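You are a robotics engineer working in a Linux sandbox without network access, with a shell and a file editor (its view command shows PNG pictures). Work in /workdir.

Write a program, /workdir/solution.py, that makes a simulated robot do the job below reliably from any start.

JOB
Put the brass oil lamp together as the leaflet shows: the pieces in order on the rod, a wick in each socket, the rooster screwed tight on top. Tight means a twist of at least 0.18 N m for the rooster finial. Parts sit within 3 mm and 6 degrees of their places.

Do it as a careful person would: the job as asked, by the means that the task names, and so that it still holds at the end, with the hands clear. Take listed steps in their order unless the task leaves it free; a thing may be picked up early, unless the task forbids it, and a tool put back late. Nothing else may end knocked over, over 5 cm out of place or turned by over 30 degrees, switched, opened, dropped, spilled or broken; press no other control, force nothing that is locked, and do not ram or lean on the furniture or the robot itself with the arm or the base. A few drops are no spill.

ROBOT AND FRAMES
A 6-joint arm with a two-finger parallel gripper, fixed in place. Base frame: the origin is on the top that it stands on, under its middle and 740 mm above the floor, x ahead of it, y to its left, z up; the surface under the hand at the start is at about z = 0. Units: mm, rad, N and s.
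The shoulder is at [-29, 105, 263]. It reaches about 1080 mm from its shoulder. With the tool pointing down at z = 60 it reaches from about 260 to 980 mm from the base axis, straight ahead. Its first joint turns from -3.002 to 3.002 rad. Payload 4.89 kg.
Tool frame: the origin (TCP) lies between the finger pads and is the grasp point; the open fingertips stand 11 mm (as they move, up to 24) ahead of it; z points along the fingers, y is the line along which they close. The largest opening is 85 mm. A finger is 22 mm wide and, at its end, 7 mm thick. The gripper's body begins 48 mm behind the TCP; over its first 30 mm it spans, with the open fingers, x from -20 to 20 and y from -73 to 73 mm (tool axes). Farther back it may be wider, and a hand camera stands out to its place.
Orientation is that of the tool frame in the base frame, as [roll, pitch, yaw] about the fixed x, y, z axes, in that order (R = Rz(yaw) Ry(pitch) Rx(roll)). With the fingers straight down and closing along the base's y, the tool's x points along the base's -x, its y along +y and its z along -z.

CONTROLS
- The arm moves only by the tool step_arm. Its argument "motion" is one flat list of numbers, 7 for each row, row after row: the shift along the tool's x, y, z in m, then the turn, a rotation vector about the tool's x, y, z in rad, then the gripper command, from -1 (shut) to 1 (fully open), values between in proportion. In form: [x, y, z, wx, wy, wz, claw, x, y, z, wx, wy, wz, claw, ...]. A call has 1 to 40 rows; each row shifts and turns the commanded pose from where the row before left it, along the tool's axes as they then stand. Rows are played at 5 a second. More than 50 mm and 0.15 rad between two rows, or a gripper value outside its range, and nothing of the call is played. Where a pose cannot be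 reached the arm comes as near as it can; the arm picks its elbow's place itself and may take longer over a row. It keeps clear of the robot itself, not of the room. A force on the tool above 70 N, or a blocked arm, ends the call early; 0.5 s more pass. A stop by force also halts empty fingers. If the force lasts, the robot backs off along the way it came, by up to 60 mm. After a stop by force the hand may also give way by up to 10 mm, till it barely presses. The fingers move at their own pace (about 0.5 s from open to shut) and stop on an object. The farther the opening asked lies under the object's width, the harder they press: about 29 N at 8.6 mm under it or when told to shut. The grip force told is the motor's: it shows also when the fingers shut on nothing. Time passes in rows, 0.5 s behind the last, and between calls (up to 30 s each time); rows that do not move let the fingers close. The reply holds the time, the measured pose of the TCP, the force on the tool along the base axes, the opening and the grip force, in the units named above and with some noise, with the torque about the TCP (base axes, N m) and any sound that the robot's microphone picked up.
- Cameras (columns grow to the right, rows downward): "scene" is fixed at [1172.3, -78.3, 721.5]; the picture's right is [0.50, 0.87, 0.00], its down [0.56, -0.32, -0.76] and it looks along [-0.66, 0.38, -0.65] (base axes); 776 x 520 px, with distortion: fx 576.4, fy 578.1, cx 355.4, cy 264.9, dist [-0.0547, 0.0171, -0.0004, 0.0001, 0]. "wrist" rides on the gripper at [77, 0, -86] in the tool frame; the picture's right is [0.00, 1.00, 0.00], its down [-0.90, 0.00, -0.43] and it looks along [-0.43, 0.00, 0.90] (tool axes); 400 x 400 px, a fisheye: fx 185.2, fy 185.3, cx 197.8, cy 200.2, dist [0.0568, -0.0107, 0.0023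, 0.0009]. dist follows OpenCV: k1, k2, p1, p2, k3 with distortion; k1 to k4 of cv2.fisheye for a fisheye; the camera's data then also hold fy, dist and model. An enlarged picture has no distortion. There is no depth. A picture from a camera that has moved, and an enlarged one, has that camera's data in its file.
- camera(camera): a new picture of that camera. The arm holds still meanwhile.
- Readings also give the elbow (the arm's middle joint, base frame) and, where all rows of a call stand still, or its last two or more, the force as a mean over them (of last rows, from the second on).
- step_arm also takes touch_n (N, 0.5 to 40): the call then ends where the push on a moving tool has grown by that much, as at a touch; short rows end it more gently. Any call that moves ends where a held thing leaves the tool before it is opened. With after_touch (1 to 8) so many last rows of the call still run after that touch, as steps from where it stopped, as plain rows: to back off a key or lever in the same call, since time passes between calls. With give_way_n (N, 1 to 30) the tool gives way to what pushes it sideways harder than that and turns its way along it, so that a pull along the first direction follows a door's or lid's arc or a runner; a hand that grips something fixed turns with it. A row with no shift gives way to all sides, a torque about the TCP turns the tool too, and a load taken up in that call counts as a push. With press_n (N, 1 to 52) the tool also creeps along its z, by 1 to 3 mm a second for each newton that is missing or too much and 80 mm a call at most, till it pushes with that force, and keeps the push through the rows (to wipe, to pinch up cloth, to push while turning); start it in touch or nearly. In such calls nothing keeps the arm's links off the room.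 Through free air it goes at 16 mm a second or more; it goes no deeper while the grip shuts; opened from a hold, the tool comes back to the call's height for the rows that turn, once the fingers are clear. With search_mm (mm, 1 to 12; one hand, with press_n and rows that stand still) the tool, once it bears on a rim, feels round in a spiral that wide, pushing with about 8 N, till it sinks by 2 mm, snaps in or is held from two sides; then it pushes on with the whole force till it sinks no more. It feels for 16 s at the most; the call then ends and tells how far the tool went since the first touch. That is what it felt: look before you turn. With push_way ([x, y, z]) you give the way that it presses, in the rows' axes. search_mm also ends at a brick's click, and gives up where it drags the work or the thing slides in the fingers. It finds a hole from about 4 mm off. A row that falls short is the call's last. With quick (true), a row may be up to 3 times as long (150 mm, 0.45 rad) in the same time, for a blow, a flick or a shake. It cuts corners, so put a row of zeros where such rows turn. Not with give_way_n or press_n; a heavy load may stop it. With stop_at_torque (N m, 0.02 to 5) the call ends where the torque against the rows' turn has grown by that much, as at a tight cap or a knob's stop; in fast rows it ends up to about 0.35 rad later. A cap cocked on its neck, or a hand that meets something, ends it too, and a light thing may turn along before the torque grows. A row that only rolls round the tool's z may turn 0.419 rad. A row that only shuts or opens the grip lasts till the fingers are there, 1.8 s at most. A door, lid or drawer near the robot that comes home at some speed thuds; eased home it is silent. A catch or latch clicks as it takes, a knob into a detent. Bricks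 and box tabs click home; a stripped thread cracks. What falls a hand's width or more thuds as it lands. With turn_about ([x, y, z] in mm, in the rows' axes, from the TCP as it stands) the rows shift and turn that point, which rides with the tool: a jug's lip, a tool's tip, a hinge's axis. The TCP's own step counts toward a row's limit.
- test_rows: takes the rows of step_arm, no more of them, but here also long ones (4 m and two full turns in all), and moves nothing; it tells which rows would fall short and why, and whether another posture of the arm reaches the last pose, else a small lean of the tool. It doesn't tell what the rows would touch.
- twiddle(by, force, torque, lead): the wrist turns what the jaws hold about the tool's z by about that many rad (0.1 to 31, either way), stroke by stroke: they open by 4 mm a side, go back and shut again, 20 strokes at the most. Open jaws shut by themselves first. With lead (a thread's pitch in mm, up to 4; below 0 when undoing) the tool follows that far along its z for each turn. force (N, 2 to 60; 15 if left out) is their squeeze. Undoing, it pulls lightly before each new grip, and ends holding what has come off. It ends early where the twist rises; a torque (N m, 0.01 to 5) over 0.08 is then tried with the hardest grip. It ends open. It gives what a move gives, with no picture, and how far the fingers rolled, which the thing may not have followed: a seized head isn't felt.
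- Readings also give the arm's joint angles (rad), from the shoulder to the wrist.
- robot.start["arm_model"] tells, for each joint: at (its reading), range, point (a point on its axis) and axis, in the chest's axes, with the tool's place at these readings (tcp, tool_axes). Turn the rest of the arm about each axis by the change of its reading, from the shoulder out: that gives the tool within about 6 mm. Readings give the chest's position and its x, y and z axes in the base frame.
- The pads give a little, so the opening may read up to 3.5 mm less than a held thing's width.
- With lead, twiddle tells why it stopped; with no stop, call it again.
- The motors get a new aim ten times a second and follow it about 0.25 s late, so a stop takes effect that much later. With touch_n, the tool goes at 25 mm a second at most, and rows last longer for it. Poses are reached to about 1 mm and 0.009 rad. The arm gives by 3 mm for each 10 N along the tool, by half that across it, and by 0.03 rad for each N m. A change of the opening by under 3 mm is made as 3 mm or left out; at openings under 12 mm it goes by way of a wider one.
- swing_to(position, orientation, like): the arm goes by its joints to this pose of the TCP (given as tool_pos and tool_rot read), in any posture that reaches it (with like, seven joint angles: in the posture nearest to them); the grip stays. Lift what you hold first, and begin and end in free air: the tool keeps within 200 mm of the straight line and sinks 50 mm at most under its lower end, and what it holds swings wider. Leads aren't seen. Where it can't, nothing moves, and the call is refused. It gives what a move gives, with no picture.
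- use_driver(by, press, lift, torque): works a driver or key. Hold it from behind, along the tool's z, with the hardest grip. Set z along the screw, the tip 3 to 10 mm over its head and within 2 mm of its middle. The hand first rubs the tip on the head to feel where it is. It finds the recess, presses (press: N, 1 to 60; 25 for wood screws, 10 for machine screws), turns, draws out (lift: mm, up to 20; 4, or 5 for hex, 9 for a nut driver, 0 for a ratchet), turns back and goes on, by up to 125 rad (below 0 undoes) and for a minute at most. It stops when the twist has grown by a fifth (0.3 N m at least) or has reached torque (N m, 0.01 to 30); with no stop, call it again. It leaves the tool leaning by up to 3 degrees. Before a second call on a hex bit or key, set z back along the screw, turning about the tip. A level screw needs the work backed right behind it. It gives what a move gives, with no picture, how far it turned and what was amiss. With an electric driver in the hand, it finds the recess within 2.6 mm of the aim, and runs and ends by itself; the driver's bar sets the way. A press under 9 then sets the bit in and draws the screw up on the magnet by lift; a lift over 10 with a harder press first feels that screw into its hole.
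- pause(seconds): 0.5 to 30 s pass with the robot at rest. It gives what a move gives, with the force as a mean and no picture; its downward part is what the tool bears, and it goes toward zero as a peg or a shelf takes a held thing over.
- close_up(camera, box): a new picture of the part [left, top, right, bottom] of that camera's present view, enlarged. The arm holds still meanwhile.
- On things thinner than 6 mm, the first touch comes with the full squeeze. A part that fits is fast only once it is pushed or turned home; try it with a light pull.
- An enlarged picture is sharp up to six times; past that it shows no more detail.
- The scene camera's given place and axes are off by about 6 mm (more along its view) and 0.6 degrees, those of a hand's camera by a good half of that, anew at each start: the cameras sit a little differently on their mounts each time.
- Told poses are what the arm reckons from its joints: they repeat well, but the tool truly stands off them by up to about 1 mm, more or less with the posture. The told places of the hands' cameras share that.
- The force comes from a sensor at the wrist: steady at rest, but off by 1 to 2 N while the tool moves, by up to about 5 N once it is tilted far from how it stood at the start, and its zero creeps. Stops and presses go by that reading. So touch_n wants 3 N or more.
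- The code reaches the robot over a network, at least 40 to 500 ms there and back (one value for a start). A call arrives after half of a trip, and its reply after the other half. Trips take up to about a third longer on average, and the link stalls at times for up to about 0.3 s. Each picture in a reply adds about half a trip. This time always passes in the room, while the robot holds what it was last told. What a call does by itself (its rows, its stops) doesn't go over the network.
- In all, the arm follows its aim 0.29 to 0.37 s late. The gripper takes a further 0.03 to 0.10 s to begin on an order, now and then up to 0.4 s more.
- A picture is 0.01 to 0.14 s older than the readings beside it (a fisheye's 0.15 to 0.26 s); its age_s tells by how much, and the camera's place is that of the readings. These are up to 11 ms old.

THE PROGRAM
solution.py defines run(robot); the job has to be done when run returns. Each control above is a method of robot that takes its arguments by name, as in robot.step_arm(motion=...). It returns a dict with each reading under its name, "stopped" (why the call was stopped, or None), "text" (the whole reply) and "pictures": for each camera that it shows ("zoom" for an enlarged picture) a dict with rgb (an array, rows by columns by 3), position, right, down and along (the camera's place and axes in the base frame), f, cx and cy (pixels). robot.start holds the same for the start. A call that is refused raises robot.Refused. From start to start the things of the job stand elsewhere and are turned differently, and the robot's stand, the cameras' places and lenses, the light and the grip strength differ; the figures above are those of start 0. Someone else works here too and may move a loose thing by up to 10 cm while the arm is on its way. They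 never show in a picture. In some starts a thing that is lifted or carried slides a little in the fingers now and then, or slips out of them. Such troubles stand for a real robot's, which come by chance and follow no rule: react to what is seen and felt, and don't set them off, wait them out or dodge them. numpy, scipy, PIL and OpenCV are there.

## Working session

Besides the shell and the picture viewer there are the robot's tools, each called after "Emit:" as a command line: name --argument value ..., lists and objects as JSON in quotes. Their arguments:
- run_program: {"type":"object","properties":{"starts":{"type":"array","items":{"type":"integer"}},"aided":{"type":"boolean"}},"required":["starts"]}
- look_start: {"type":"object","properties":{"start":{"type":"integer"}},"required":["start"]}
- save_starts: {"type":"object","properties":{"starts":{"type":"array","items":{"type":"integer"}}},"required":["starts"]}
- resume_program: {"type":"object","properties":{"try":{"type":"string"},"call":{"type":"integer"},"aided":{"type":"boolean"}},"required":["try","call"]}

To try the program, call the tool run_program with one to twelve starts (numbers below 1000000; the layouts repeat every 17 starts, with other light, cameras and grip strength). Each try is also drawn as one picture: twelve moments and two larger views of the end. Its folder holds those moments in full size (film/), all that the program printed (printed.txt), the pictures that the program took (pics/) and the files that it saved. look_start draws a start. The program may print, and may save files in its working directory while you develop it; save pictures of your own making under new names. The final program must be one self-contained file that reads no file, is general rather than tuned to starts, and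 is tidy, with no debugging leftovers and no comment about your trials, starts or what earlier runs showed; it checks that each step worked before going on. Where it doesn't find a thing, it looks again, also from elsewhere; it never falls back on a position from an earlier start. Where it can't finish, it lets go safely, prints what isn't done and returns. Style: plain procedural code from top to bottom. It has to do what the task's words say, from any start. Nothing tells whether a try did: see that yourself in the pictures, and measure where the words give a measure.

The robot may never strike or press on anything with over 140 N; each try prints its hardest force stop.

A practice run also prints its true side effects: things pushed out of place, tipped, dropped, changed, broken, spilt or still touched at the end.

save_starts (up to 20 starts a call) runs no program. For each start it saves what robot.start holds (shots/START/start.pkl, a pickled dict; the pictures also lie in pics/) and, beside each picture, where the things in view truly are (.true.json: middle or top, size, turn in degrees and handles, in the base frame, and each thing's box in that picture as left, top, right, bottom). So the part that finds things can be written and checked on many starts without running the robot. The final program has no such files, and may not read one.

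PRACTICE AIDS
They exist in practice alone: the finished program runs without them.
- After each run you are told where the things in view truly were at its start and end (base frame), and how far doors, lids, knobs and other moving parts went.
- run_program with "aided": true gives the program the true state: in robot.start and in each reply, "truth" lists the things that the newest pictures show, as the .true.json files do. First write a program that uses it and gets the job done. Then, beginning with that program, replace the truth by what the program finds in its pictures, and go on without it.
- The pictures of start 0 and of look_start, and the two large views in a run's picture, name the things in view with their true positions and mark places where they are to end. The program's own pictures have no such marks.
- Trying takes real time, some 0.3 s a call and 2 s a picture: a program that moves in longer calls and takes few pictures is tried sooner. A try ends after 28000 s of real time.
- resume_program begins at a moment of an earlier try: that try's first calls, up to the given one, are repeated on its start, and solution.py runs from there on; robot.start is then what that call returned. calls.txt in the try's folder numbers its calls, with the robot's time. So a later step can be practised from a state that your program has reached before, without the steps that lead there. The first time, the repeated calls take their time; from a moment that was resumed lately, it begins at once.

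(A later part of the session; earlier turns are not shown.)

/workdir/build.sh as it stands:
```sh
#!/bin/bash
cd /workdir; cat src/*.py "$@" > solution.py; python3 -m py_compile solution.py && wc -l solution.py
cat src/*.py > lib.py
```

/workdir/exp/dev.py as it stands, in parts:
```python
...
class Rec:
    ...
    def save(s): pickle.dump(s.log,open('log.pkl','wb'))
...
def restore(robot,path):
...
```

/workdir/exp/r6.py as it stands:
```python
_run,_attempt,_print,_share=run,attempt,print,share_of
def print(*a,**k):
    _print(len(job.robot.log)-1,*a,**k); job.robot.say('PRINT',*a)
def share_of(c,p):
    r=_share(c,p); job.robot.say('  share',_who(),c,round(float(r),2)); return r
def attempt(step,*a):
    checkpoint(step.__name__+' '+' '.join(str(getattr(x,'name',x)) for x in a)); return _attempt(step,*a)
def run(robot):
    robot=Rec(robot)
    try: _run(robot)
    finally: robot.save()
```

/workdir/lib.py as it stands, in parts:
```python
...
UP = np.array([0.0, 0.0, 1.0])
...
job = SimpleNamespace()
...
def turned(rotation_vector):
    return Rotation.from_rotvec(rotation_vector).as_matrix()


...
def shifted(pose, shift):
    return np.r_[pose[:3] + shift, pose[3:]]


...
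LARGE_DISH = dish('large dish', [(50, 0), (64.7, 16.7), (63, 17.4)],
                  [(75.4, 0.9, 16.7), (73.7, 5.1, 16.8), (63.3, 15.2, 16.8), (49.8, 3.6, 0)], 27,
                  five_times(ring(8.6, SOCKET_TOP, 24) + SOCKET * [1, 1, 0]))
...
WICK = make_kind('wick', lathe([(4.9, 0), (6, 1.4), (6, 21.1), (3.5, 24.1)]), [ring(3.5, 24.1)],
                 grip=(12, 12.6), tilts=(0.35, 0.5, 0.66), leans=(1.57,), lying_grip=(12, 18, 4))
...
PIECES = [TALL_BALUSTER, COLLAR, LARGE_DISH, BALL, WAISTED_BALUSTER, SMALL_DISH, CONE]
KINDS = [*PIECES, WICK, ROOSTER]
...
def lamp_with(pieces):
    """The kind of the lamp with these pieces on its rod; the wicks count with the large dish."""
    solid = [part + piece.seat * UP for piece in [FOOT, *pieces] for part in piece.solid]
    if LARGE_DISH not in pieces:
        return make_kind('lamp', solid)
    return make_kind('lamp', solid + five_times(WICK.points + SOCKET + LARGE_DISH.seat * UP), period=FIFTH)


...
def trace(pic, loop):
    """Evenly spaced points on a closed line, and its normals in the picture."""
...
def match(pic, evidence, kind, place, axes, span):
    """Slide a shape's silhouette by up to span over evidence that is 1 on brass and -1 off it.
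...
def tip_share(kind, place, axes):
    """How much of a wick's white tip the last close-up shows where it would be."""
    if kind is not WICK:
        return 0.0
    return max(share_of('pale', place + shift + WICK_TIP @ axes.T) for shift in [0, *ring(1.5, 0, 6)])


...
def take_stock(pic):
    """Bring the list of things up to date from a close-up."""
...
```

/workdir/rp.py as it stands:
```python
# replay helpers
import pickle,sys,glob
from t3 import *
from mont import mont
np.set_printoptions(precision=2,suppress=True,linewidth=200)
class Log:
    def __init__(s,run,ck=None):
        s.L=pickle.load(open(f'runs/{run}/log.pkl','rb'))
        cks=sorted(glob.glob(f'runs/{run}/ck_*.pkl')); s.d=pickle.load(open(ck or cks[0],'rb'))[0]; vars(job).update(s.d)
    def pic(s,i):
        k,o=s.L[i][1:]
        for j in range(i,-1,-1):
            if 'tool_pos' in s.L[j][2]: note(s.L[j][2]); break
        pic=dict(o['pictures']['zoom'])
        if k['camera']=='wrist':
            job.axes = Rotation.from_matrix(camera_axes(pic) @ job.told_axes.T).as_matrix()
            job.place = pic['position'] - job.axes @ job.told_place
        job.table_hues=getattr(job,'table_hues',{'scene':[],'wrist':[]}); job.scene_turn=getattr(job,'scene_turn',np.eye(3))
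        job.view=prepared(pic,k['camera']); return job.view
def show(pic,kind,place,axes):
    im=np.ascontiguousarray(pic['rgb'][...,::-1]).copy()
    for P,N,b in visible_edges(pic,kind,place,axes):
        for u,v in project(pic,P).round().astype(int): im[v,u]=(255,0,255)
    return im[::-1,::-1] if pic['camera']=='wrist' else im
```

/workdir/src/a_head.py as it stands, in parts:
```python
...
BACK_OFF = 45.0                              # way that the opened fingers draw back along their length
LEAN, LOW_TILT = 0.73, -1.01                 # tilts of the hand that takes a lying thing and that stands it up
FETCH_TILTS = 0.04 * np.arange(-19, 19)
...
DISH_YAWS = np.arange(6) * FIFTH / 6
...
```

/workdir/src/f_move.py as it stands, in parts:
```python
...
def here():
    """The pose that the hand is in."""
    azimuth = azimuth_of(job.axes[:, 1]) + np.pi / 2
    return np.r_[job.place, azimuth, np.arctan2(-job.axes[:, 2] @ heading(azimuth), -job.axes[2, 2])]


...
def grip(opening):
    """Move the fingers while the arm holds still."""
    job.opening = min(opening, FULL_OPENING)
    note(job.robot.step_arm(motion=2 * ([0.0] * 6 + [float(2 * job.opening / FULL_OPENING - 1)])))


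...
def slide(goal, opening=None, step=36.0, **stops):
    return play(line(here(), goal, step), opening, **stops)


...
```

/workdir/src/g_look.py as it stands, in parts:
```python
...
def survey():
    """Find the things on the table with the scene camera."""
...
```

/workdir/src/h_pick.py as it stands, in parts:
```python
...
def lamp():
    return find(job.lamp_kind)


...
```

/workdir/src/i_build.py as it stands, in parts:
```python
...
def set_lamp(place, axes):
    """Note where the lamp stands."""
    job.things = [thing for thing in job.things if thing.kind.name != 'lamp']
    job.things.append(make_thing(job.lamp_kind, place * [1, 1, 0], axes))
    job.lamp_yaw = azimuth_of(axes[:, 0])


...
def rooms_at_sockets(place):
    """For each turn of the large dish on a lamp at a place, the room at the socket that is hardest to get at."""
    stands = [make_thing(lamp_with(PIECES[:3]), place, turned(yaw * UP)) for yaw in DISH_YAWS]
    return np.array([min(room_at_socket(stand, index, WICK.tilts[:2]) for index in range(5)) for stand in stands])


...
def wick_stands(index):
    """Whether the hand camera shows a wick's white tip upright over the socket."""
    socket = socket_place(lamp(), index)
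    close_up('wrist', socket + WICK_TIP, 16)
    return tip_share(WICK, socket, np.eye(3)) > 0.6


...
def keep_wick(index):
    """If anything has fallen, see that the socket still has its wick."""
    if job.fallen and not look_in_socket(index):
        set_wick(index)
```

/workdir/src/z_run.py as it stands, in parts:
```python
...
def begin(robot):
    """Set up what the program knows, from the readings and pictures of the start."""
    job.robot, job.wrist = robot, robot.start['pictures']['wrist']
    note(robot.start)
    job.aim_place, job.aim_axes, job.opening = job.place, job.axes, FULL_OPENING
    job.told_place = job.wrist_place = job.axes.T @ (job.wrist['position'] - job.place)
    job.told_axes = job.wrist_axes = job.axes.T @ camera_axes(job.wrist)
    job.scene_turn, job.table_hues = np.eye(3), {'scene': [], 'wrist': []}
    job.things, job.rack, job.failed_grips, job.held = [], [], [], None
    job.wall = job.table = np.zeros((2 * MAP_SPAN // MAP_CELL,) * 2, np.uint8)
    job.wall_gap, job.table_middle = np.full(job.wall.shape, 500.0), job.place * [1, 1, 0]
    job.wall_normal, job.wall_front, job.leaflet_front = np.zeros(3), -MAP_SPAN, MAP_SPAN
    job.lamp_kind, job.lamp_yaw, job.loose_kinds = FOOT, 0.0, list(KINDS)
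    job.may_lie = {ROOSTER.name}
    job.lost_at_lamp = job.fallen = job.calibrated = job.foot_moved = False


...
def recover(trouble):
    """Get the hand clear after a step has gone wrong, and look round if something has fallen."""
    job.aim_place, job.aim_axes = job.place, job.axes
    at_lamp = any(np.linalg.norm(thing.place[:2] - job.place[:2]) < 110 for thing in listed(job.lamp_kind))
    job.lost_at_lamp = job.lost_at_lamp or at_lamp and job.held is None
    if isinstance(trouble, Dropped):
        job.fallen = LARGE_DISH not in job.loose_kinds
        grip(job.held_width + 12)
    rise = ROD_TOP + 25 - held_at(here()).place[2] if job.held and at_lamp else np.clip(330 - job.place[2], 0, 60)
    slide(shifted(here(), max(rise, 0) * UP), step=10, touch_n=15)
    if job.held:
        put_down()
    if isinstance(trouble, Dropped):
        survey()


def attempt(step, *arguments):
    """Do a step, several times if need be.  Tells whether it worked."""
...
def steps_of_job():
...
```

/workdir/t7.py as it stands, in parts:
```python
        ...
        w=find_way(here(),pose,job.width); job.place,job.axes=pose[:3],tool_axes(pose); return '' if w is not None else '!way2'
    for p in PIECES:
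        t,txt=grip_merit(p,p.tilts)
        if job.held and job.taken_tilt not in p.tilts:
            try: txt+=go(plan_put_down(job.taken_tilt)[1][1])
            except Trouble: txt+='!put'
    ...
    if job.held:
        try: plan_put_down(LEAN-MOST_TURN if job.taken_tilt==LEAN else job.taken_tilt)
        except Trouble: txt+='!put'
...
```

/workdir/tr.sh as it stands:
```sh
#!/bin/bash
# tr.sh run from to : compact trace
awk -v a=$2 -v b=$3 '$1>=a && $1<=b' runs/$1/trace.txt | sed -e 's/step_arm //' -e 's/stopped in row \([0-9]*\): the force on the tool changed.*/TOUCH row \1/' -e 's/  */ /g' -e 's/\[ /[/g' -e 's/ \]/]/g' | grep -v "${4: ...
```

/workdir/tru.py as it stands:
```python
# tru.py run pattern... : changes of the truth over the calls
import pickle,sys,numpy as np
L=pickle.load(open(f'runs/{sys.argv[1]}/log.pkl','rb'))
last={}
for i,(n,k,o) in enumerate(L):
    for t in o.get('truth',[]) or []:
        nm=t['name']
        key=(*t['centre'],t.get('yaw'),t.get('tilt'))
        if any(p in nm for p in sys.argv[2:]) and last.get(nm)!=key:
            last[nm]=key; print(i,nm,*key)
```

```bash
cd /workdir; python3 - <<'E'
def sub(f,a,b,n=1):
    s=open(f).read(); assert s.count(a)>=1,(f,a); open(f,'w').write(s.replace(a,b,n))
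z='src/z_run.py'
sub(z,"    if isinstance(trouble, Dropped):\n        job.fallen = LARGE_DISH not in job.loose_kinds\n","    job.wicks_in_doubt |= LARGE_DISH not in job.loose_kinds and (at_lamp or isinstance(trouble, Dropped))\n    if isinstance(trouble, Dropped):\n")
sub(z,"job.fallen =","job.wicks_in_doubt =")
sub('src/i_build.py','''    """If anything has fallen, see that the socket still has its wick."""
    if job.fallen and''','''    """After a mishap, see that the socket still has its wick."""
    if job.wicks_in_doubt and''')
E
./build.sh exp/dev.py exp/r6.py; cat > t11.py <<'E'
from rp import *
import re
for run in sorted(glob.glob('runs/029_*')+glob.glob('runs/025_*')):
    T=open(run+'/trace.txt').read().split('\n'); cks=sorted(glob.glob(run+'/ck_*.pkl'))
    l=Log(run[5:],cks[3]); out=[]; seen=set()
    for x in T:
        m=re.match(r'(\d+)\s+fit check_place<wick_stands wick \[(.*?)\] d \[(.*?)\]',x)
        if m and m[1] not in seen:
            seen.add(m[1]); p=np.array(m[2].split(),float)-np.array(m[3].split(),float); l.pic(int(m[1]))
            out.append(f"{tip_share(WICK,p,np.eye(3)):.2f}/{tip_share(WICK,p-10*UP,np.eye(3)):.2f}")
    print(run[5:],*out)
E
python3 t11.py; cat > t12.py <<'E'
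from rp import *
import lib
l=Log('029_start1013','runs/029_start1013/ck_0364.pkl')
job.may_lie={k.name for k in KINDS}; job.loose_kinds=list(KINDS); job.lamp_kind=lamp_with(PIECES[:3])
for i in (373,378,389,394,413,424,429,440,445,467,478,483,494,499,515):
    pic=l.pic(i); job.things=[]; job.scene=pic; take_stock(pic)
    tr=[t for t in l.L[i][2]['truth'] if t['name']=='lamp wick' and t['centre'][2]<50]
    print(i,pic['camera'],[(t.middle.round(),t.axes[:,2].round(1),round(t.worth,2)) for t in job.things if t.kind is WICK],[(t['centre'],t['tilt']) for t in tr])
E
python3 t12.py
```

```text
1819 solution.py
373 scene [(array([832., -52.,   6.]), array([ 0.1, -1. ,  0. ]), np.float64(0.81))] [([833.0, -59.0, 6.0], 90)]
378 wrist [(array([833., -51.,   6.]), array([ 0.1, -1. ,  0. ]), np.float64(0.65))] [([833.0, -59.0, 6.0], 90)]
389 scene [(array([832., -52.,   6.]), array([ 0.1, -1. ,  0. ]), np.float64(0.89))] [([833.0, -59.0, 6.0], 90)]
394 wrist [(array([833., -51.,   6.]), array([ 0.2, -1. ,  0. ]), np.float64(0.68))] [([833.0, -59.0, 6.0], 90)]
413 wrist [(array([ 559., -204.,    6.]), array([ 0.6, -0.8,  0. ]), np.float64(0.57))] [([562.0, -204.0, 6.0], 90)]
424 scene [(array([ 560., -199.,    6.]), array([ 0.5, -0.9,  0. ]), np.float64(0.74))] [([562.0, -204.0, 6.0], 90)]
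429 wrist [(array([ 559., -196.,    6.]), array([ 0.5, -0.8,  0. ]), np.float64(0.78))] [([562.0, -204.0, 6.0], 90)]
440 scene [(array([ 559., -199.,    6.]), array([ 0.5, -0.9,  0. ]), np.float64(0.8))] [([562.0, -204.0, 6.0], 90)]
445 wrist [(array([ 559., -196.,    6.]), array([ 0.6, -0.8,  0. ]), np.float64(0.52))] [([562.0, -204.0, 6.0], 90)]
467 wrist [(array([ 577., -229.,    6.]), array([-0.7,  0.7,  0. ]), np.float64(0.68))] [([573.0, -226.0, 6.0], 90)]
478 scene [(array([ 578., -230.,    6.]), array([-0.7,  0.7,  0. ]), np.float64(0.98))] [([573.0, -226.0, 6.0], 90)]
483 wrist [(array([ 577., -229.,    6.]), array([-0.7,  0.7,  0. ]), np.float64(0.66))] [([573.0, -226.0, 6.0], 90)]
494 scene [(array([ 578., -230.,    6.]), array([-0.7,  0.7,  0. ]), np.float64(0.99))] [([573.0, -226.0, 6.0], 90)]
499 wrist [(array([ 576., -228.,    6.]), array([-0.7,  0.7,  0. ]), np.float64(0.66))] [([573.0, -226.0, 6.0], 90)]
515 wrist [(array([ 576., -229.,    6.]), array([-0.7,  0.7,  0. ]), np.float64(0.76))] [([573.0, -226.0, 6.0], 90)]Traceback (most recent call last):
  File "/workdir/t11.py", line 5, in <module>
    l=Log(run[5:],cks[3]); out=[]; seen=set()
                  ~~~^^^
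IndexError: list index out of range
```

```bash
cd /workdir; sed -i 's/l=Log(run\[5:\],cks\[3\])/l=Log(run[5:],cks[min(3,len(cks)-1)])/' t11.py; python3 t11.py; sed -i 's/MOST_TURN/XX/' t7.py; grep -n "socket" t7.py
```

```text
025_start11
025_start15 1.00/0.33 1.00/0.21 1.00/0.21 1.00/0.17 1.00/0.08
025_start2 1.00/0.29 1.00/0.25 1.00/0.17 1.00/0.33 1.00/0.33
025_start5 1.00/0.38 1.00/0.29 1.00/0.21 1.00/0.29 1.00/0.12
025_start6 1.00/0.29 1.00/0.17 1.00/0.21 1.00/0.17 1.00/0.33
025_start7 1.00/0.08 1.00/0.12 1.00/0.25 1.00/0.33 1.00/0.17
025_start8 1.00/0.17 1.00/0.17 1.00/0.12 1.00/0.17 1.00/0.29
025_start9 1.00/0.29 1.00/0.29 1.00/0.33 1.00/0.17 1.00/0.38
029_start1000 1.00/0.29 1.00/0.33 1.00/0.38 1.00/0.33 1.00/0.42 1.00/0.42
029_start1006 1.00/0.12 1.00/0.29 1.00/0.33 1.00/0.17 1.00/0.25
029_start1007 1.00/0.33 1.00/0.33 1.00/0.33 1.00/0.04 1.00/0.33
029_start1013 1.00/0.29 1.00/0.33 1.00/0.33 1.00/0.33 1.00/0.38
029_start1016 1.00/0.25 1.00/0.33 1.00/0.21 1.00/0.17 1.00/0.38
029_start1019 1.00/0.17 1.00/0.33 1.00/0.42 1.00/0.17 1.00/0.42
029_start1020 1.00/0.38 1.00/0.54 1.00/0.46 1.00/0.33 1.00/0.21
029_start1032 1.00/0.29 1.00/0.50 1.00/0.33 1.00/0.38 1.00/0.33 1.00/0.29
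029_start11 1.00/0.42 1.00/0.33 1.00/0.21
029_start15 1.00/0.33 1.00/0.29 1.00/0.17 1.00/0.17 1.00/0.08
55:                ms=[merits(socket_options(i,[tilt]),28,round_sockets(i)).max() for tilt in WICK.tilts]
58:                    if job.held: txt+=go(choose(socket_options(i,[here()[4]]),28,round_sockets(i),'x')[0])
```

```bash
cd /workdir; sed -i "s/np.eye(3)) > 0.6/np.eye(3)) > 0.7/" src/i_build.py; sed -i -e 's/socket_options(i,/socket_options(lamp(),i,/g' -e 's/round_sockets(i)/round_socket(lamp(),i)/g' t7.py; sed -n 50,80p t7.py; cat exp/r5.py | head -30
```

```text
            except Trouble: txt+='!rod'
        job.held=None; out.append(p.name.split()[0]+' '+txt)
        L=lamp(); job.lamp_kind=lamp_with(PIECES[:PIECES.index(p)+1]); set_lamp(L.place,L.axes)
        if p is LARGE_DISH:
            for i in range(5):
                ms=[merits(socket_options(lamp(),i,[tilt]),28,round_socket(lamp(),i)).max() for tilt in WICK.tilts]
                t,txt=grip_merit(WICK,[tl for tl,m in zip(WICK.tilts,ms) if m>0] or [0.35])
                try:
                    if job.held: txt+=go(choose(socket_options(lamp(),i,[here()[4]]),28,round_socket(lamp(),i),'x')[0])
                except Trouble: txt+='!sock'
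                job.held=None; out.append(f'w {txt}>{max(ms):.0f}')
    t,txt=grip_merit(ROOSTER,[0.0])
    if job.held:
        try: plan_put_down(LEAN-XX if job.taken_tilt==LEAN else job.taken_tilt)
        except Trouble: txt+='!put'
    job.held=None; out.append('rooster '+txt)
    if t: job.things.append(make_thing(ROOSTER,rc+32*heading(ryaw-np.pi/2)+5*UP,turned((ryaw)*UP)@ROOSTER.rests[1])); out.append(grip_merit(ROOSTER,[0.0])[1]); job.held=None
    spin=np.array([np.r_[lamp().place+283*UP,azimuth_for(q),0] for q in np.linspace(-2.9,2.8,30)])
    out.append(f'spin {gaps(spin,72,obstacles(lamp())).min():.0f}')
    print(n,miss,'|'.join(out),flush=True)
def roll(pose,angle,step,**stops):
    goal=pose+[0,0,0,angle,0]
    ok=play(np.linspace(pose,goal,int(abs(angle)/step)+2)[1:],rest=2,**stops); return goal,ok
def run(robot):
    robot=Rec(robot)
    try:
        restore(robot,'/workdir/runs/018_start16/ck_0047.pkl'); job.aim_place,job.aim_axes=job.place,job.axes
        pose=here(); total=0
        for s in range(2):
            for k in range(12 if s==0 else 22):
                pose=pose+[0,0,0,-0.14,0]; play([pose],rest=3); total+=0.14
                print(round(total,2),job.reply['wrist_torque'][2],round(wrap(pose[3]-here()[3]),3),job.width,end=' | ')
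                if job.reply['wrist_torque'][2]>0.40: return
            grip(72); pose,_=roll(pose,np.pi,0.14); print('free',job.reply['wrist_torque']); grip(SHUT)
    except Trouble as e: print('TROUBLE',e)
    finally: robot.save()
```

```bash
cd /workdir; python3 - <<'E'
s=open('t7.py').read()
s=s.replace("LEAN-XX","LOW_TILT").replace("    for p in PIECES:\n        t,txt","    for p in PIECES:\n        if p is LARGE_DISH:\n            rs=rooms_at_sockets(lamp().place); job.dish_yaws=DISH_YAWS[rs>rs.max()-4]; out.append(f'yaws {rs}'); set_lamp(lamp().place,turned(job.dish_yaws[0]*UP))\n        t,txt")
open('t7.py','w').write(s)
E
cat > exp/r9.py <<'E'
# resume: CK = checkpoint file, FIRST = index of the step, PRE = prelude
def run(robot):
    robot=Rec(robot)
    try:
        restore(robot,CK); job.aim_place,job.aim_axes=job.place,job.axes
        job.wicks_in_doubt=getattr(job,'wicks_in_doubt',False)
        prelude()
        steps=steps_of_job(); first=[k for k,s in enumerate(steps) if FIRST in s[0]][0]
        for text,*step in steps[first:first+COUNT]:
            if not attempt(*step): print('NOT DONE',text); return
        print('done')
    finally: robot.save()
E
cat > exp/cfg.py <<'E'
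CK='/workdir/runs/029_start1016/ck_0419.pkl'; FIRST='cone'; COUNT=1
def prelude():
    job.may_lie.add('cone bead'); grip(48); slide(shifted(here(),60*UP)); survey()
E
./build.sh exp/dev.py exp/r9.py exp/cfg.py; (time python3 t7.py 0 1 2 3 4 5 6 7 8 9 10 11 12 13 14 15 16 > v/t7.txt 2>&1 &) ; head -3 runs/029_start1016/calls.txt; grep -n "^ *43[2-5]" runs/029_start1016/calls.txt
```

```text
1823 solution.py
1 1.6 s step_arm
2 1.9 s camera
3 11.1 s step_arm
432:432 802.5 s close_up
433:433 804.9 s step_arm
434:434 806.5 s step_arm
435:435 810.1 s step_arm
```

Emit:
resume_program --try "029_start1016" --call 433 --aided true

```text
start 1016: the program ran to its end; ended at 1050 s after 112 calls; force stops 0; side effects: none; picture: runs/030_start1016/film.png
truly, at the start (base frame, mm): oil lamp foot middle [219.0, 493.0, 119.0], turned 112.0 degrees; tall baluster middle [128.0, 243.0, 24.0], turned -159.0 degrees; flat lamp collar middle [333.0, 388.0, 7.0], turned 73.0 degrees; large oil dish middle [-13.0, 420.0, 14.0], turned -129.0 degrees; ball bead middle [309.0, 267.0, 13.0], turned 83.0 degrees; waisted baluster middle [438.0, 485.0, 16.0], turned -135.0 degrees; small oil dish middle [603.0, 670.0, 12.0], turned 96.0 degrees; cone bead middle [-98.0, 310.0, 10.0], turned 79.0 degrees; lamp wick middle [240.0, 798.0, 18.0], turned 161.0 degrees; lamp wick middle [414.0, 714.0, 18.0], turned -24.0 degrees; lamp wick middle [455.0, 430.0, 18.0], turned 142.0 degrees; lamp wick middle [477.0, 790.0, 18.0], turned -179.0 degrees; lamp wick middle [498.0, 498.0, 18.0], turned 80.0 degrees; rooster finial middle [398.0, 601.0, 10.0], turned 172.0 degrees; lamp leaflet middle [-158.0, 554.0, 133.0], turned 45.0 degrees
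truly, at the end (base frame, mm): oil lamp foot middle [219.0, 496.0, 119.0], turned 112.0 degrees; large oil dish middle [221.0, 501.0, 115.0], turned 148.0 degrees; ball bead middle [219.0, 496.0, 141.0], turned 175.0 degrees; small oil dish middle [220.0, 499.0, 198.0], turned 148.0 degrees; cone bead middle [218.0, 496.0, 219.0], turned -78.0 degrees; lamp wick middle [179.0, 481.0, 123.0], turned -52.0 degrees; lamp wick middle [260.0, 486.0, 123.0], turned -144.0 degrees; lamp wick middle [222.0, 454.0, 123.0], turned -142.0 degrees; lamp wick middle [238.0, 526.0, 125.0], turned -53.0 degrees; rooster finial middle [398.0, 601.0, 10.0], turned 172.0 degrees; wick rack middle [304.0, 757.0, 7.0], turned 45.0 degrees; lamp leaflet middle [-158.0, 554.0, 133.0], turned 45.0 degrees
Trouble: the cone bead is not between the open fingers.
done
```

```bash
cd /workdir; cat v/t7.txt | cut -c1-520
```

```text
0 [] room 6 shift [0. 0. 0.] 1.2s|tall 35|flat 28|yaws [23. 23. 20. 23. 23. 23.]|large 33|w 29>26|w 33>26|w 34>27|w 34>28|w 35>27|ball 32|waisted 32|small 34|cone 28|rooster 31|-29/32(0.0)|spin 74
1 [] room 6 shift [0. 0. 0.] 1.2s|tall 34|flat 33|yaws [23. 23. 23. 22. 23. 23.]|large 33|w 23>26|w 32>27|w 31>28|w 34>27|w 32>26|ball 33|waisted 33|small 33|cone 28|rooster 32|-32/33(0.0)|spin 73
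2 [] room 6 shift [0. 0. 0.] 1.3s|tall 33|flat 30|yaws [23. 23. 20. 22. 23. 23.]|large 33|w 32>26|w 28>26|w 32>27|w 35>28|w 34>27|ball 32|waisted 31|small 34|cone 34|rooster 29|-18/32(0.0)|spin 75
3 [] room 6 shift [0. 0. 0.] 2.7s|tall 33|flat 32|yaws [19. 23. 22. 15. 13. 16.]|large 33|w 21>24|w 31>26|w 32>25|w 35>24|w 35>26|ball 30|waisted 32|small 33|cone -3/29(-0.28)|rooster -13/31(0.0)|32|spin 73
4 [] room 6 shift [0. 0. 0.] 2.7s|tall 36|flat 34|yaws [23. 23. 23. 23. 22. 23.]|large 33|w 12/20<wall pose4 ball27 at [622. -18. 128.] tilt -0.12>!sock>26|w 31>25|w 32>28|w 34>27|w 34>26|ball 33|waisted 31|small 34|cone 14/16<thing pose4 ball29 at [592. -99. 123.] tilt 0.04>|rooster -15/32(0.0)|-500/31(0.0)|spin 73
5 [] room 6 shift [0. 0. 0.] 1.2s|tall 34|flat 33|yaws [22. 23. 23. 23. 23. 20.]|large 33|w 33>26|w 32>28|w 34>26|w 32>25|w 35>24|ball 27|waisted 31|small 34|cone 29|rooster 30|-33/25(-0.48)|spin 60
6 [] room 6 shift [0. 0. 0.] 1.2s|tall 34|flat 32|yaws [22. 23. 23. 23. 23. 23.]|large 33|w 31>27|w 29>24|w 30>26|w 34>28|w 35>28|ball 33|waisted 33|small 32|cone 34|rooster 33|-500/33(0.0)|spin 74
7 [] room 6 shift [0. 0. 0.] 1.0s|tall 33|flat 33|yaws [23. 22. 22. 23. 23. 23.]|large 33|w 32>25|w 34>26|w 35>27|w 33>28|w 32>27|ball 32|waisted 33|small 34|cone 21|rooster -91/10<thing pose4 ballA10 at [516. 357. 254.] tilt -0.32>|-31/18<wall pose4 ballA20 at [495. 500. 266.] tilt -0.16>|spin 73
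8 [] room 6 shift [0. 0. 0.] 1.2s|tall 32|flat 33|yaws [19. 22. 23. 23. 23. 23.]|large 32|w 29>22|w 23>28|w 34>26|w 32>26|w 32>25|ball 32|waisted 33|small 34|cone 34|rooster -500/30(-0.12)|-70/32(0.0)|spin 69
9 [] room 6 shift [0. 0. 0.] 1.2s|tall 35|flat 33|yaws [23. 23. 20. 22. 23. 23.]|large 33|w 32>26|w 21>26|w 32>27|w 34>28|w 32>27|ball 32|waisted 34|small 34|cone 34|rooster 31|33|spin 73
10 [] room -17 shift [-40.   0.   0.] 14.8s|tall 34|flat 29|yaws [23. 23. 23. 23. 22. 23.]|large 34|w 32>23|w 30>27|w 35>28|w 24>27|w 30>26|ball 34|waisted 31|small -0/7<thing pose4 ballA17 at [ 837. -200.  169.] tilt 0.64>|cone 29|rooster -500/29(-0.24)|-50/31(-0.08)|spin 67
11 [] room -4 shift [ 28. -28.   0.] 6.6s|tall 34|flat 34|yaws [  -0.   15.   18.   15.   -5. -500.]|large 33|w 32>24|w 35>26|w 35>23|w 30>16|w 31>27|ball 33|waisted 33|small 34|cone 34|rooster -500/13<thing pose1 ball0 at [465. 175.  85.] tilt 0.40>|-69/27(0.16)|spin 61
12 [] room 6 shift [0. 0. 0.] 1.1s|tall 35|flat 31|yaws [23. 23. 23. 20. 22. 23.]|large 33|w 27>26|w 32>27|w 32>28|w 34>27|w 35>26|ball 32|waisted 30|small 33|cone 34|rooster 31|32|spin 74
13 [] room 6 shift [0. 0. 0.] 1.1s|tall 33|flat 33|yaws [23. 23. 23. 23. 23. 20.]|large 33|w 32>26|w 33>24|w 35>26|w 33>28|w 35>28|ball 33|waisted 34|small 34|cone 28|rooster 31|32|spin 75
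14 [] room 6 shift [0. 0. 0.] 2.6s|tall 33|flat 33|yaws [22. 23. 23. 23. 23. 23.]|large 33|w 31>26|w 33>28|w 32>27|w 29>27|w 33>24|ball 32|waisted 33|small 24|cone -500/26(-0.48)|rooster -27/26(-0.4)|28|spin 70
15 [] room 6 shift [0. 0. 0.] 1.5s|tall 33|flat 32|yaws [22. 23. 23. 23. 23. 23.]|large 33|w 28>26|w 15/11<wall pose1 ball8 at [ 497. -409.   91.] tilt -0.56>>28|w 29>27|w 29>27|w 33>24|ball 27|waisted 31|small 34|cone 33|rooster -21/28(0.16)|32|spin 75
16 [] room 6 shift [0. 0. 0.] 1.4s|tall 36|flat 34|yaws [22. 23. 23. 23. 23. 20.]|large 33|w 33>26|w 27>24|w 34>26|w 35>28|w 35>28|ball 33|waisted 33|small 33|cone 34|rooster -500/34(0.0)|-21/32(0.0)|spin 72
```

```bash
cd /workdir; python3 tru.py 030_start1016 cone; ./tr.sh 030_start1016 0 120 "fit check_held\|settle<\|rec scene [^c]" 170 | awk '{k=$1" "$2" "$3; if (k!=p) print; p=k}'
```

```text
0 cone bead -121.0 413.0 13.0 151.0 152
1 cone bead -117.0 421.0 10.0 135.0 180
33 cone bead -118.0 419.0 10.0 135.0 179
34 cone bead -117.0 421.0 32.0 135.0 179
36 cone bead 319.0 316.0 82.0 64.0 179
37 cone bead 319.0 316.0 46.0 64.0 179
38 cone bead 319.0 316.0 23.0 64.0 179
39 cone bead 320.0 317.0 10.0 64.0 180
53 cone bead 318.0 316.0 10.0 66.0 180
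54 cone bead 318.0 317.0 31.0 66.0 180
56 cone bead 320.0 319.0 82.0 50.0 126
57 cone bead 320.0 319.0 48.0 50.0 126
58 cone bead 320.0 319.0 24.0 50.0 126
59 cone bead 320.0 319.0 13.0 50.0 126
60 cone bead 322.0 320.0 13.0 56.0 123
72 cone bead 320.0 320.0 13.0 55.0 123
73 cone bead 321.0 321.0 34.0 56.0 124
75 cone bead 321.0 319.0 88.0 -97.0 24
76 cone bead 320.0 319.0 53.0 -97.0 24
78 cone bead 321.0 319.0 30.0 -98.0 16
79 cone bead 321.0 319.0 18.0 -98.0 16
80 cone bead 323.0 323.0 10.0 -98.0 0
92 cone bead 322.0 324.0 10.0 -99.0 0
93 cone bead 322.0 324.0 32.0 -99.0 0
95 cone bead 219.0 493.0 292.0 -79.0 0
97 cone bead 249.0 482.0 261.0 -79.0 0
99 cone bead 189.0 505.0 261.0 -79.0 0
100 cone bead 189.0 504.0 261.0 -79.0 0
102 cone bead 218.0 493.0 268.0 -79.0 0
103 cone bead 218.0 495.0 259.0 -79.0 0
104 cone bead 218.0 494.0 254.0 -79.0 0
105 cone bead 218.0 495.0 252.0 -79.0 0
106 cone bead 218.0 495.0 241.0 -79.0 1
107 cone bead 218.0 497.0 237.0 -78.0 1
108 cone bead 218.0 496.0 224.0 -78.0 1
109 cone bead 218.0 497.0 219.0 -78.0 1
110 cone bead 218.0 496.0 219.0 -78.0 0
0 RESUMED ELSEWHERE [-283.67 -76.16 -103.44]
1 grip<prelude t 806.5 n 2 [-60.5 383.4 147.5] err [-0.1 0. -0.1] F [-0.4 -0.7 -0.1] T [0.07 -0.03 -0.08] w 48.5 
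2 prelude<run t 808.2 n 4 [-60.7 383.3 207.6] err [-0.2 -0.1 0.1] F [-0.5 -0.9 0.1] T [0. -0.03 -0.02] w 48.5 
3 travel<park t 816.7 n 38 [548.7 -174.9 400.5] err [-1. 0. 0.5] F [-0.4 0.5 0.2] T [-0.13 0.03 -0.02] w 48.5 
7 rec scene cone bead [-117.1 418.1 10.7] 0.9
8 travel<inspect t 830.4 n 37 [-117.7 416.5 152.6] err [-1. -1.3 0.3] F [-0.3 0.9 0.3] T [-0.12 0.01 -0.02] w 52.4 
9 rec wrist cone bead [-119.6 421.4 13.9] 0.83
10 travel<grasp t 832.9 n 4 [-116. 415.4 152.2] err [-0.8 -0.9 0.2] F [-0. 1.3 0.2] T [-0.16 -0.02 -0.01] w 52.4 
11 grasp<pick_up t 837.6 n 5 [-116.4 415.2 67.2] err [-1.2 -1.1 0.2] F [-0.1 1. 0.4] T [-0.13 -0.05 0.01] w 52.4 
16 fit check_place<grasp cone bead [-115.54 416.44 19.24] d [-0.85 0.74 -0.07] turn [0. -0. 2.5] share 0.36
17 recover<attempt t 848.6 n 9 [-114.9 415.5 92.6] err [0.4 -0.4 0.4] F [-0.2 1.1 -0.1] T [-0.17 -0.08 -0.03] w 52.4 
18 travel<park t 857.6 n 40 [548.3 -177.2 399.6] err [-1.4 -2.3 -0.4] F [-0.4 0.8 0.3] T [-0.16 -0.03 -0.02] w 52.4 
22 rec scene cone bead [-117.1 418.1 10.7] 0.89
23 travel<inspect t 871.4 n 37 [-115.6 419. 152.3] err [1.1 1.2 0.] F [-0.4 0.6 0.2] T [-0.1 0.02 -0.01] w 52.4 
24 rec wrist cone bead [-119.9 421.4 13.9] 0.82
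25 travel<grasp t 873.7 n 3 [-114.4 417.2 152.4] err [0.9 0.7 0.4] F [-0.3 1.2 0.1] T [-0.16 -0.08 -0.02] w 52.4 
26 grasp<pick_up t 878.4 n 5 [-114.1 417.7 67.3] err [1.2 1.2 0.3] F [-0.2 1.2 0.4] T [-0.15 -0.05 0.] w 52.4 
31 fit check_place<grasp cone bead [-115.53 416.21 19.16] d [-0.81 0.3 -0.15] turn [-0. -0. -1.] share 0.37
32 grasp<pick_up t 887.2 n 3 [-115.6 416.5 32.1] err [1.7 1.6 0.2] F [-0.2 1.1 0.6] T [-0.18 -0.03 0.] w 52.4 
33 grip<grasp t 889.3 n 2 [-116.4 416.4 32.3] err [0.9 1.5 0.4] F [-0.5 1.1 0.4] T [-0.14 -0.07 -0.04] w 35.9 
34 grasp<pick_up t 891.2 n 5 [-115.3 417.6 54.5] err [1. 0.9 0.5] F [0.1 0.9 -1.] T [-0.1 0. -0.02] w 35.9 
36 travel<put_down t 897.1 n 21 [316.2 313.2 103.9] err [-0.5 -0.2 1.8] F [-0.2 1.4 -1.] T [-0.1 -0.02 0.02] w 35.5 
37 put_down<pick_up t 898.8 n 4 [317. 313.5 68.2] err [0.3 0.1 1.1] F [0. 1.2 -0.7] T [-0.14 -0.06 -0.02] w 35.5 
38 put_down<pick_up t 901.0 n 5 [316.6 313.6 45.5] err [-0.1 0.2 1.4] F [-0.2 1. -0.9] T [-0.11 -0.07 -0.01] w 35.5 
39 put_down<pick_up t 904.2 n 19 [317.6 313.8 32.1] err [0.9 0.4 12.] F [-0.6 1.2 0.1] T [-0.15 -0.07 -0.02] w 35.5 TOUCH row 12
40 grip<let_go t 905.7 n 2 [317.5 313.8 32.1] err [-0.1 0. 0.] F [-0.5 1. 0.2] T [-0.11 -0.04 -0.02] w 48.1 
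41 let_go<put_down t 907.8 n 6 [317. 313.8 77.4] err [-0.3 0.3 0.3] F [-0.4 1. -0.2] T [-0.15 -0.05 -0.03] w 48.1 
42 travel<inspect t 915.1 n 32 [322.9 324.1 145.4] err [-0.3 -0.6 -0.8] F [1.6 0. 0.7] T [0.06 0.17 -0.22] w 52.1 
43 rec wrist cone bead [321.2 317.6 10.7] 0.9
44 travel<grasp t 924.9 n 40 [321.5 310. 148.8] err [-0.9 -0.6 -0.8] F [-0.7 0.4 -1.5] T [0.07 -0.07 -0.02] w 52.1 
45 travel<grasp t 926.2 n 1 [321.5 310. 148.7] err [-0.9 -0.6 -0.9] F [-0.8 0.6 -1.5] T [0.05 -0.08 -0.03] w 52.1 
46 grasp<pick_up t 930.9 n 5 [322.2 310.2 63.7] err [-0.2 -0.4 -0.9] F [-0.9 0.8 -1.2] T [0.01 -0.09 -0.01] w 52.1 
51 fit check_place<grasp cone bead [318.2 315.68 19.42] d [-2.99 -1.86 -0.55] turn [0. 0. 0.] share 0.89
52 grasp<pick_up t 939.5 n 3 [319.1 308.3 30.6] err [-0.1 -0.6 -0.4] F [-1.2 0.5 -1.4] T [0.02 -0.11 -0.05] w 52.1 
53 grip<grasp t 941.2 n 2 [319.3 308.3 30.7] err [0.1 -0.6 -0.3] F [-0.9 0.4 -1.5] T [0.01 -0.12 -0.05] w 35.1 
54 grasp<pick_up t 943.1 n 5 [319.5 308.6 51.2] err [0.1 -0.1 -0.4] F [-1.2 0.9 -2.7] T [0.03 -0.1 -0.06] w 35.1 
56 travel<put_down t 947.0 n 12 [317.5 331.1 101.1] err [-0.7 -0.7 -0.5] F [0.2 0.6 -0.7] T [-0.03 0.02 -0.05] w 35.1 
57 put_down<pick_up t 948.5 n 3 [317.5 331.2 66.] err [-0.7 -0.6 -0.6] F [0.6 1.1 -1.] T [-0.08 -0.03 -0.04] w 35.1 
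58 put_down<pick_up t 950.7 n 5 [317.5 331.2 42.9] err [-0.7 -0.6 -0.7] F [0.2 1. -0.6] T [-0.09 0. -0.04] w 35.1 
59 put_down<pick_up t 953.3 n 18 [317.3 331.2 32.1] err [-0.9 -0.6 12.5] F [0.2 0.6 0.7] T [-0.07 0.03 -0.03] w 35.1 TOUCH row 9
60 grip<let_go t 954.8 n 2 [317.3 331.2 32.] err [0. 0. -0.1] F [0.4 0.7 0.6] T [-0.02 0.02 -0.02] w 47.1 
61 let_go<put_down t 956.9 n 6 [315.6 339.8 75.8] err [0.3 -0.8 -0.2] F [0.5 0.6 0.4] T [-0.1 0.03 -0.07] w 47.1 
62 travel<inspect t 960.0 n 11 [321.7 313.6 146.3] err [0.1 -1.4 -0.6] F [-1.4 0.5 -1.7] T [0.09 -0.12 -0.09] w 52.4 
63 rec wrist cone bead [321. 318.6 13.9] 0.71
64 travel<grasp t 962.5 n 4 [320.9 312.6 146.4] err [-0.2 -1.3 0.2] F [-0.8 0.9 -1.3] T [0.05 -0.1 -0.02] w 52.4 
65 grasp<pick_up t 967.2 n 5 [320.3 313.8 61.1] err [-0.8 -0.1 -0.1] F [-0.7 0.8 -1.4] T [0.01 -0.09 0.01] w 52.4 
70 fit check_place<grasp cone bead [319.83 327.69 18.11] d [-0.94 1.49 -1.21] turn [-0. 0. 1.9] share 0.7
71 grasp<pick_up t 975.9 n 3 [319.8 315.1 26.8] err [-0.1 -0.5 0.1] F [-1.1 0.6 -1.5] T [0.05 -0.09 -0.04] w 52.4 
72 grip<grasp t 978.0 n 2 [319.9 315.2 27.] err [-0. -0.4 0.3] F [-0.9 0.7 -1.4] T [0.02 -0.1 -0.04] w 33.2 
73 grasp<pick_up t 979.9 n 5 [320. 315.4 47.5] err [-0.1 0. -0.7] F [-0.9 0.9 -2.9] T [0.01 -0.11 -0.06] w 33.2 
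75 travel<put_down t 986.5 n 21 [327.7 331.6 91.] err [0.5 -1. 0.1] F [2.4 -0.3 -0.8] T [0.1 0.11 -0.33] w 33.2 
76 put_down<pick_up t 988.0 n 3 [327. 332. 55.8] err [-0.2 -0.6 -0.1] F [2.4 0. -1.6] T [0.05 0.11 -0.31] w 33.2 
78 put_down<pick_up t 990.8 n 5 [327.9 332.9 30.5] err [0.5 0. -0.3] F [3.3 -0.3 -0.8] T [0.11 0.18 -0.48] w 33.2 
79 put_down<pick_up t 993.7 n 18 [327.8 332.7 19.4] err [0.4 -0.2 12.6] F [3.1 -0.5 0.7] T [0.05 0.15 -0.41] w 33.2 TOUCH row 10
80 grip<let_go t 995.2 n 2 [327.8 332.7 19.3] err [0. 0. -0.1] F [3. -0.4 0.4] T [0.08 0.14 -0.4] w 45.6 
81 let_go<put_down t 997.3 n 6 [348.5 367.5 38.6] err [-0. -0.4 0.5] F [2.6 -0.4 0.1] T [0.05 0.15 -0.42] w 45.6 
82 travel<inspect t 1001.1 n 14 [320.9 320.9 153.4] err [-0.5 -1.3 -0.4] F [-0.4 0.8 0.1] T [-0.07 -0.07 -0.02] w 52.4 
83 rec wrist cone bead [321.3 322.3 9.3] 0.89
84 travel<grasp t 1003.5 n 3 [320.9 321. 144.5] err [-0.4 -1.3 -0.2] F [-0.3 1. 0.1] T [-0.17 -0.07 -0.01] w 52.4 
85 grasp<pick_up t 1008.2 n 5 [321.6 322. 59.1] err [0.3 -0.3 -0.6] F [-0.3 0.7 0.3] T [-0.09 -0.08 -0.02] w 52.4 
90 fit check_place<grasp cone bead [321.15 323.29 -0.04] d [-0.15 1.02 -0.03] turn [0. 0. 0.] share 0.8
91 grasp<pick_up t 1017.1 n 3 [321. 322.9 24.3] err [0.3 -0.1 -0.8] F [-0.3 0.8 0.2] T [-0.11 -0.05 0.01] w 52.4 
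92 grip<grasp t 1018.6 n 2 [321.2 322.8 24.4] err [0.5 -0.2 -0.7] F [-0.6 0.7 0.6] T [-0.13 -0.12 0.01] w 34.8 
93 grasp<pick_up t 1020.5 n 5 [321. 322.7 46.1] err [-0.2 -0.6 -0.6] F [-0.6 0.7 -1.4] T [-0.08 -0.12 -0.04] w 34.8 
95 travel<thread_on t 1024.8 n 14 [217.5 492.5 305.6] err [0.3 -1.4 0.5] F [-0.8 0.9 -1.1] T [-0.06 -0.07 -0.03] w 34.8 
97 locate_rod<thread_on t 1027.2 n 5 [247.8 481. 275.6] err [0.5 -2. 0.5] F [-0.3 1.1 -1.2] T [-0.13 -0.06 -0.04] w 34.8 
99 locate_rod<thread_on t 1030.0 n 7 [187.7 503.6 275.3] err [0.6 -1.3 0.2] F [-0.5 0.6 -1.3] T [-0.06 -0.08 -0.02] w 34.8 
106 thread_on<mount t 1040.6 n 8 [216.9 494.4 255.] err [0.8 -0.8 3.6] F [2.3 3.2 0.4] T [-0.11 -0.11 -0.05] w 34.8 TOUCH row 8
107 thread_on<mount t 1042.3 n 4 [217.2 495.8 251.] err [0.3 -0.1 -0.4] F [0.8 -1.2 -0.5] T [-0.09 -0.07 -0.01] w 34.8 
108 lower<set_on_stack t 1044.2 n 5 [217.2 495.7 238.3] err [0.1 0.2 -0.1] F [0.1 0.4 -0.5] T [-0.16 -0.09 0.01] w 34.8 
109 lower<set_on_stack t 1046.2 n 8 [217.4 495.5 233.3] err [0.3 -0. 2.9] F [-0.3 0.3 0.8] T [-0.09 -0.05 0.02] w 34.8 TOUCH row 6
110 grip<let_go t 1047.7 n 2 [217.4 495.5 233.3] err [0. 0. 0.] F [-0.4 0.7 0.6] T [-0.13 -0.08 0.02] w 47.1 
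111 let_go<lower t 1049.8 n 6 [217.3 496.2 278.4] err [-0.3 0.3 0.1] F [-0.2 0.8 -0.1] T [-0.13 -0.04 -0.04] w 47.1 
112 fit check_place<seen_on_rod cone bead [216.42 495.6 208.73] d [-0.5 0.87 -0.27] turn [0. 0. 0.] share 0.57
```

```bash
cd /workdir; ./build.sh exp/dev.py exp/r6.py
```

```text
1819 solution.py
```

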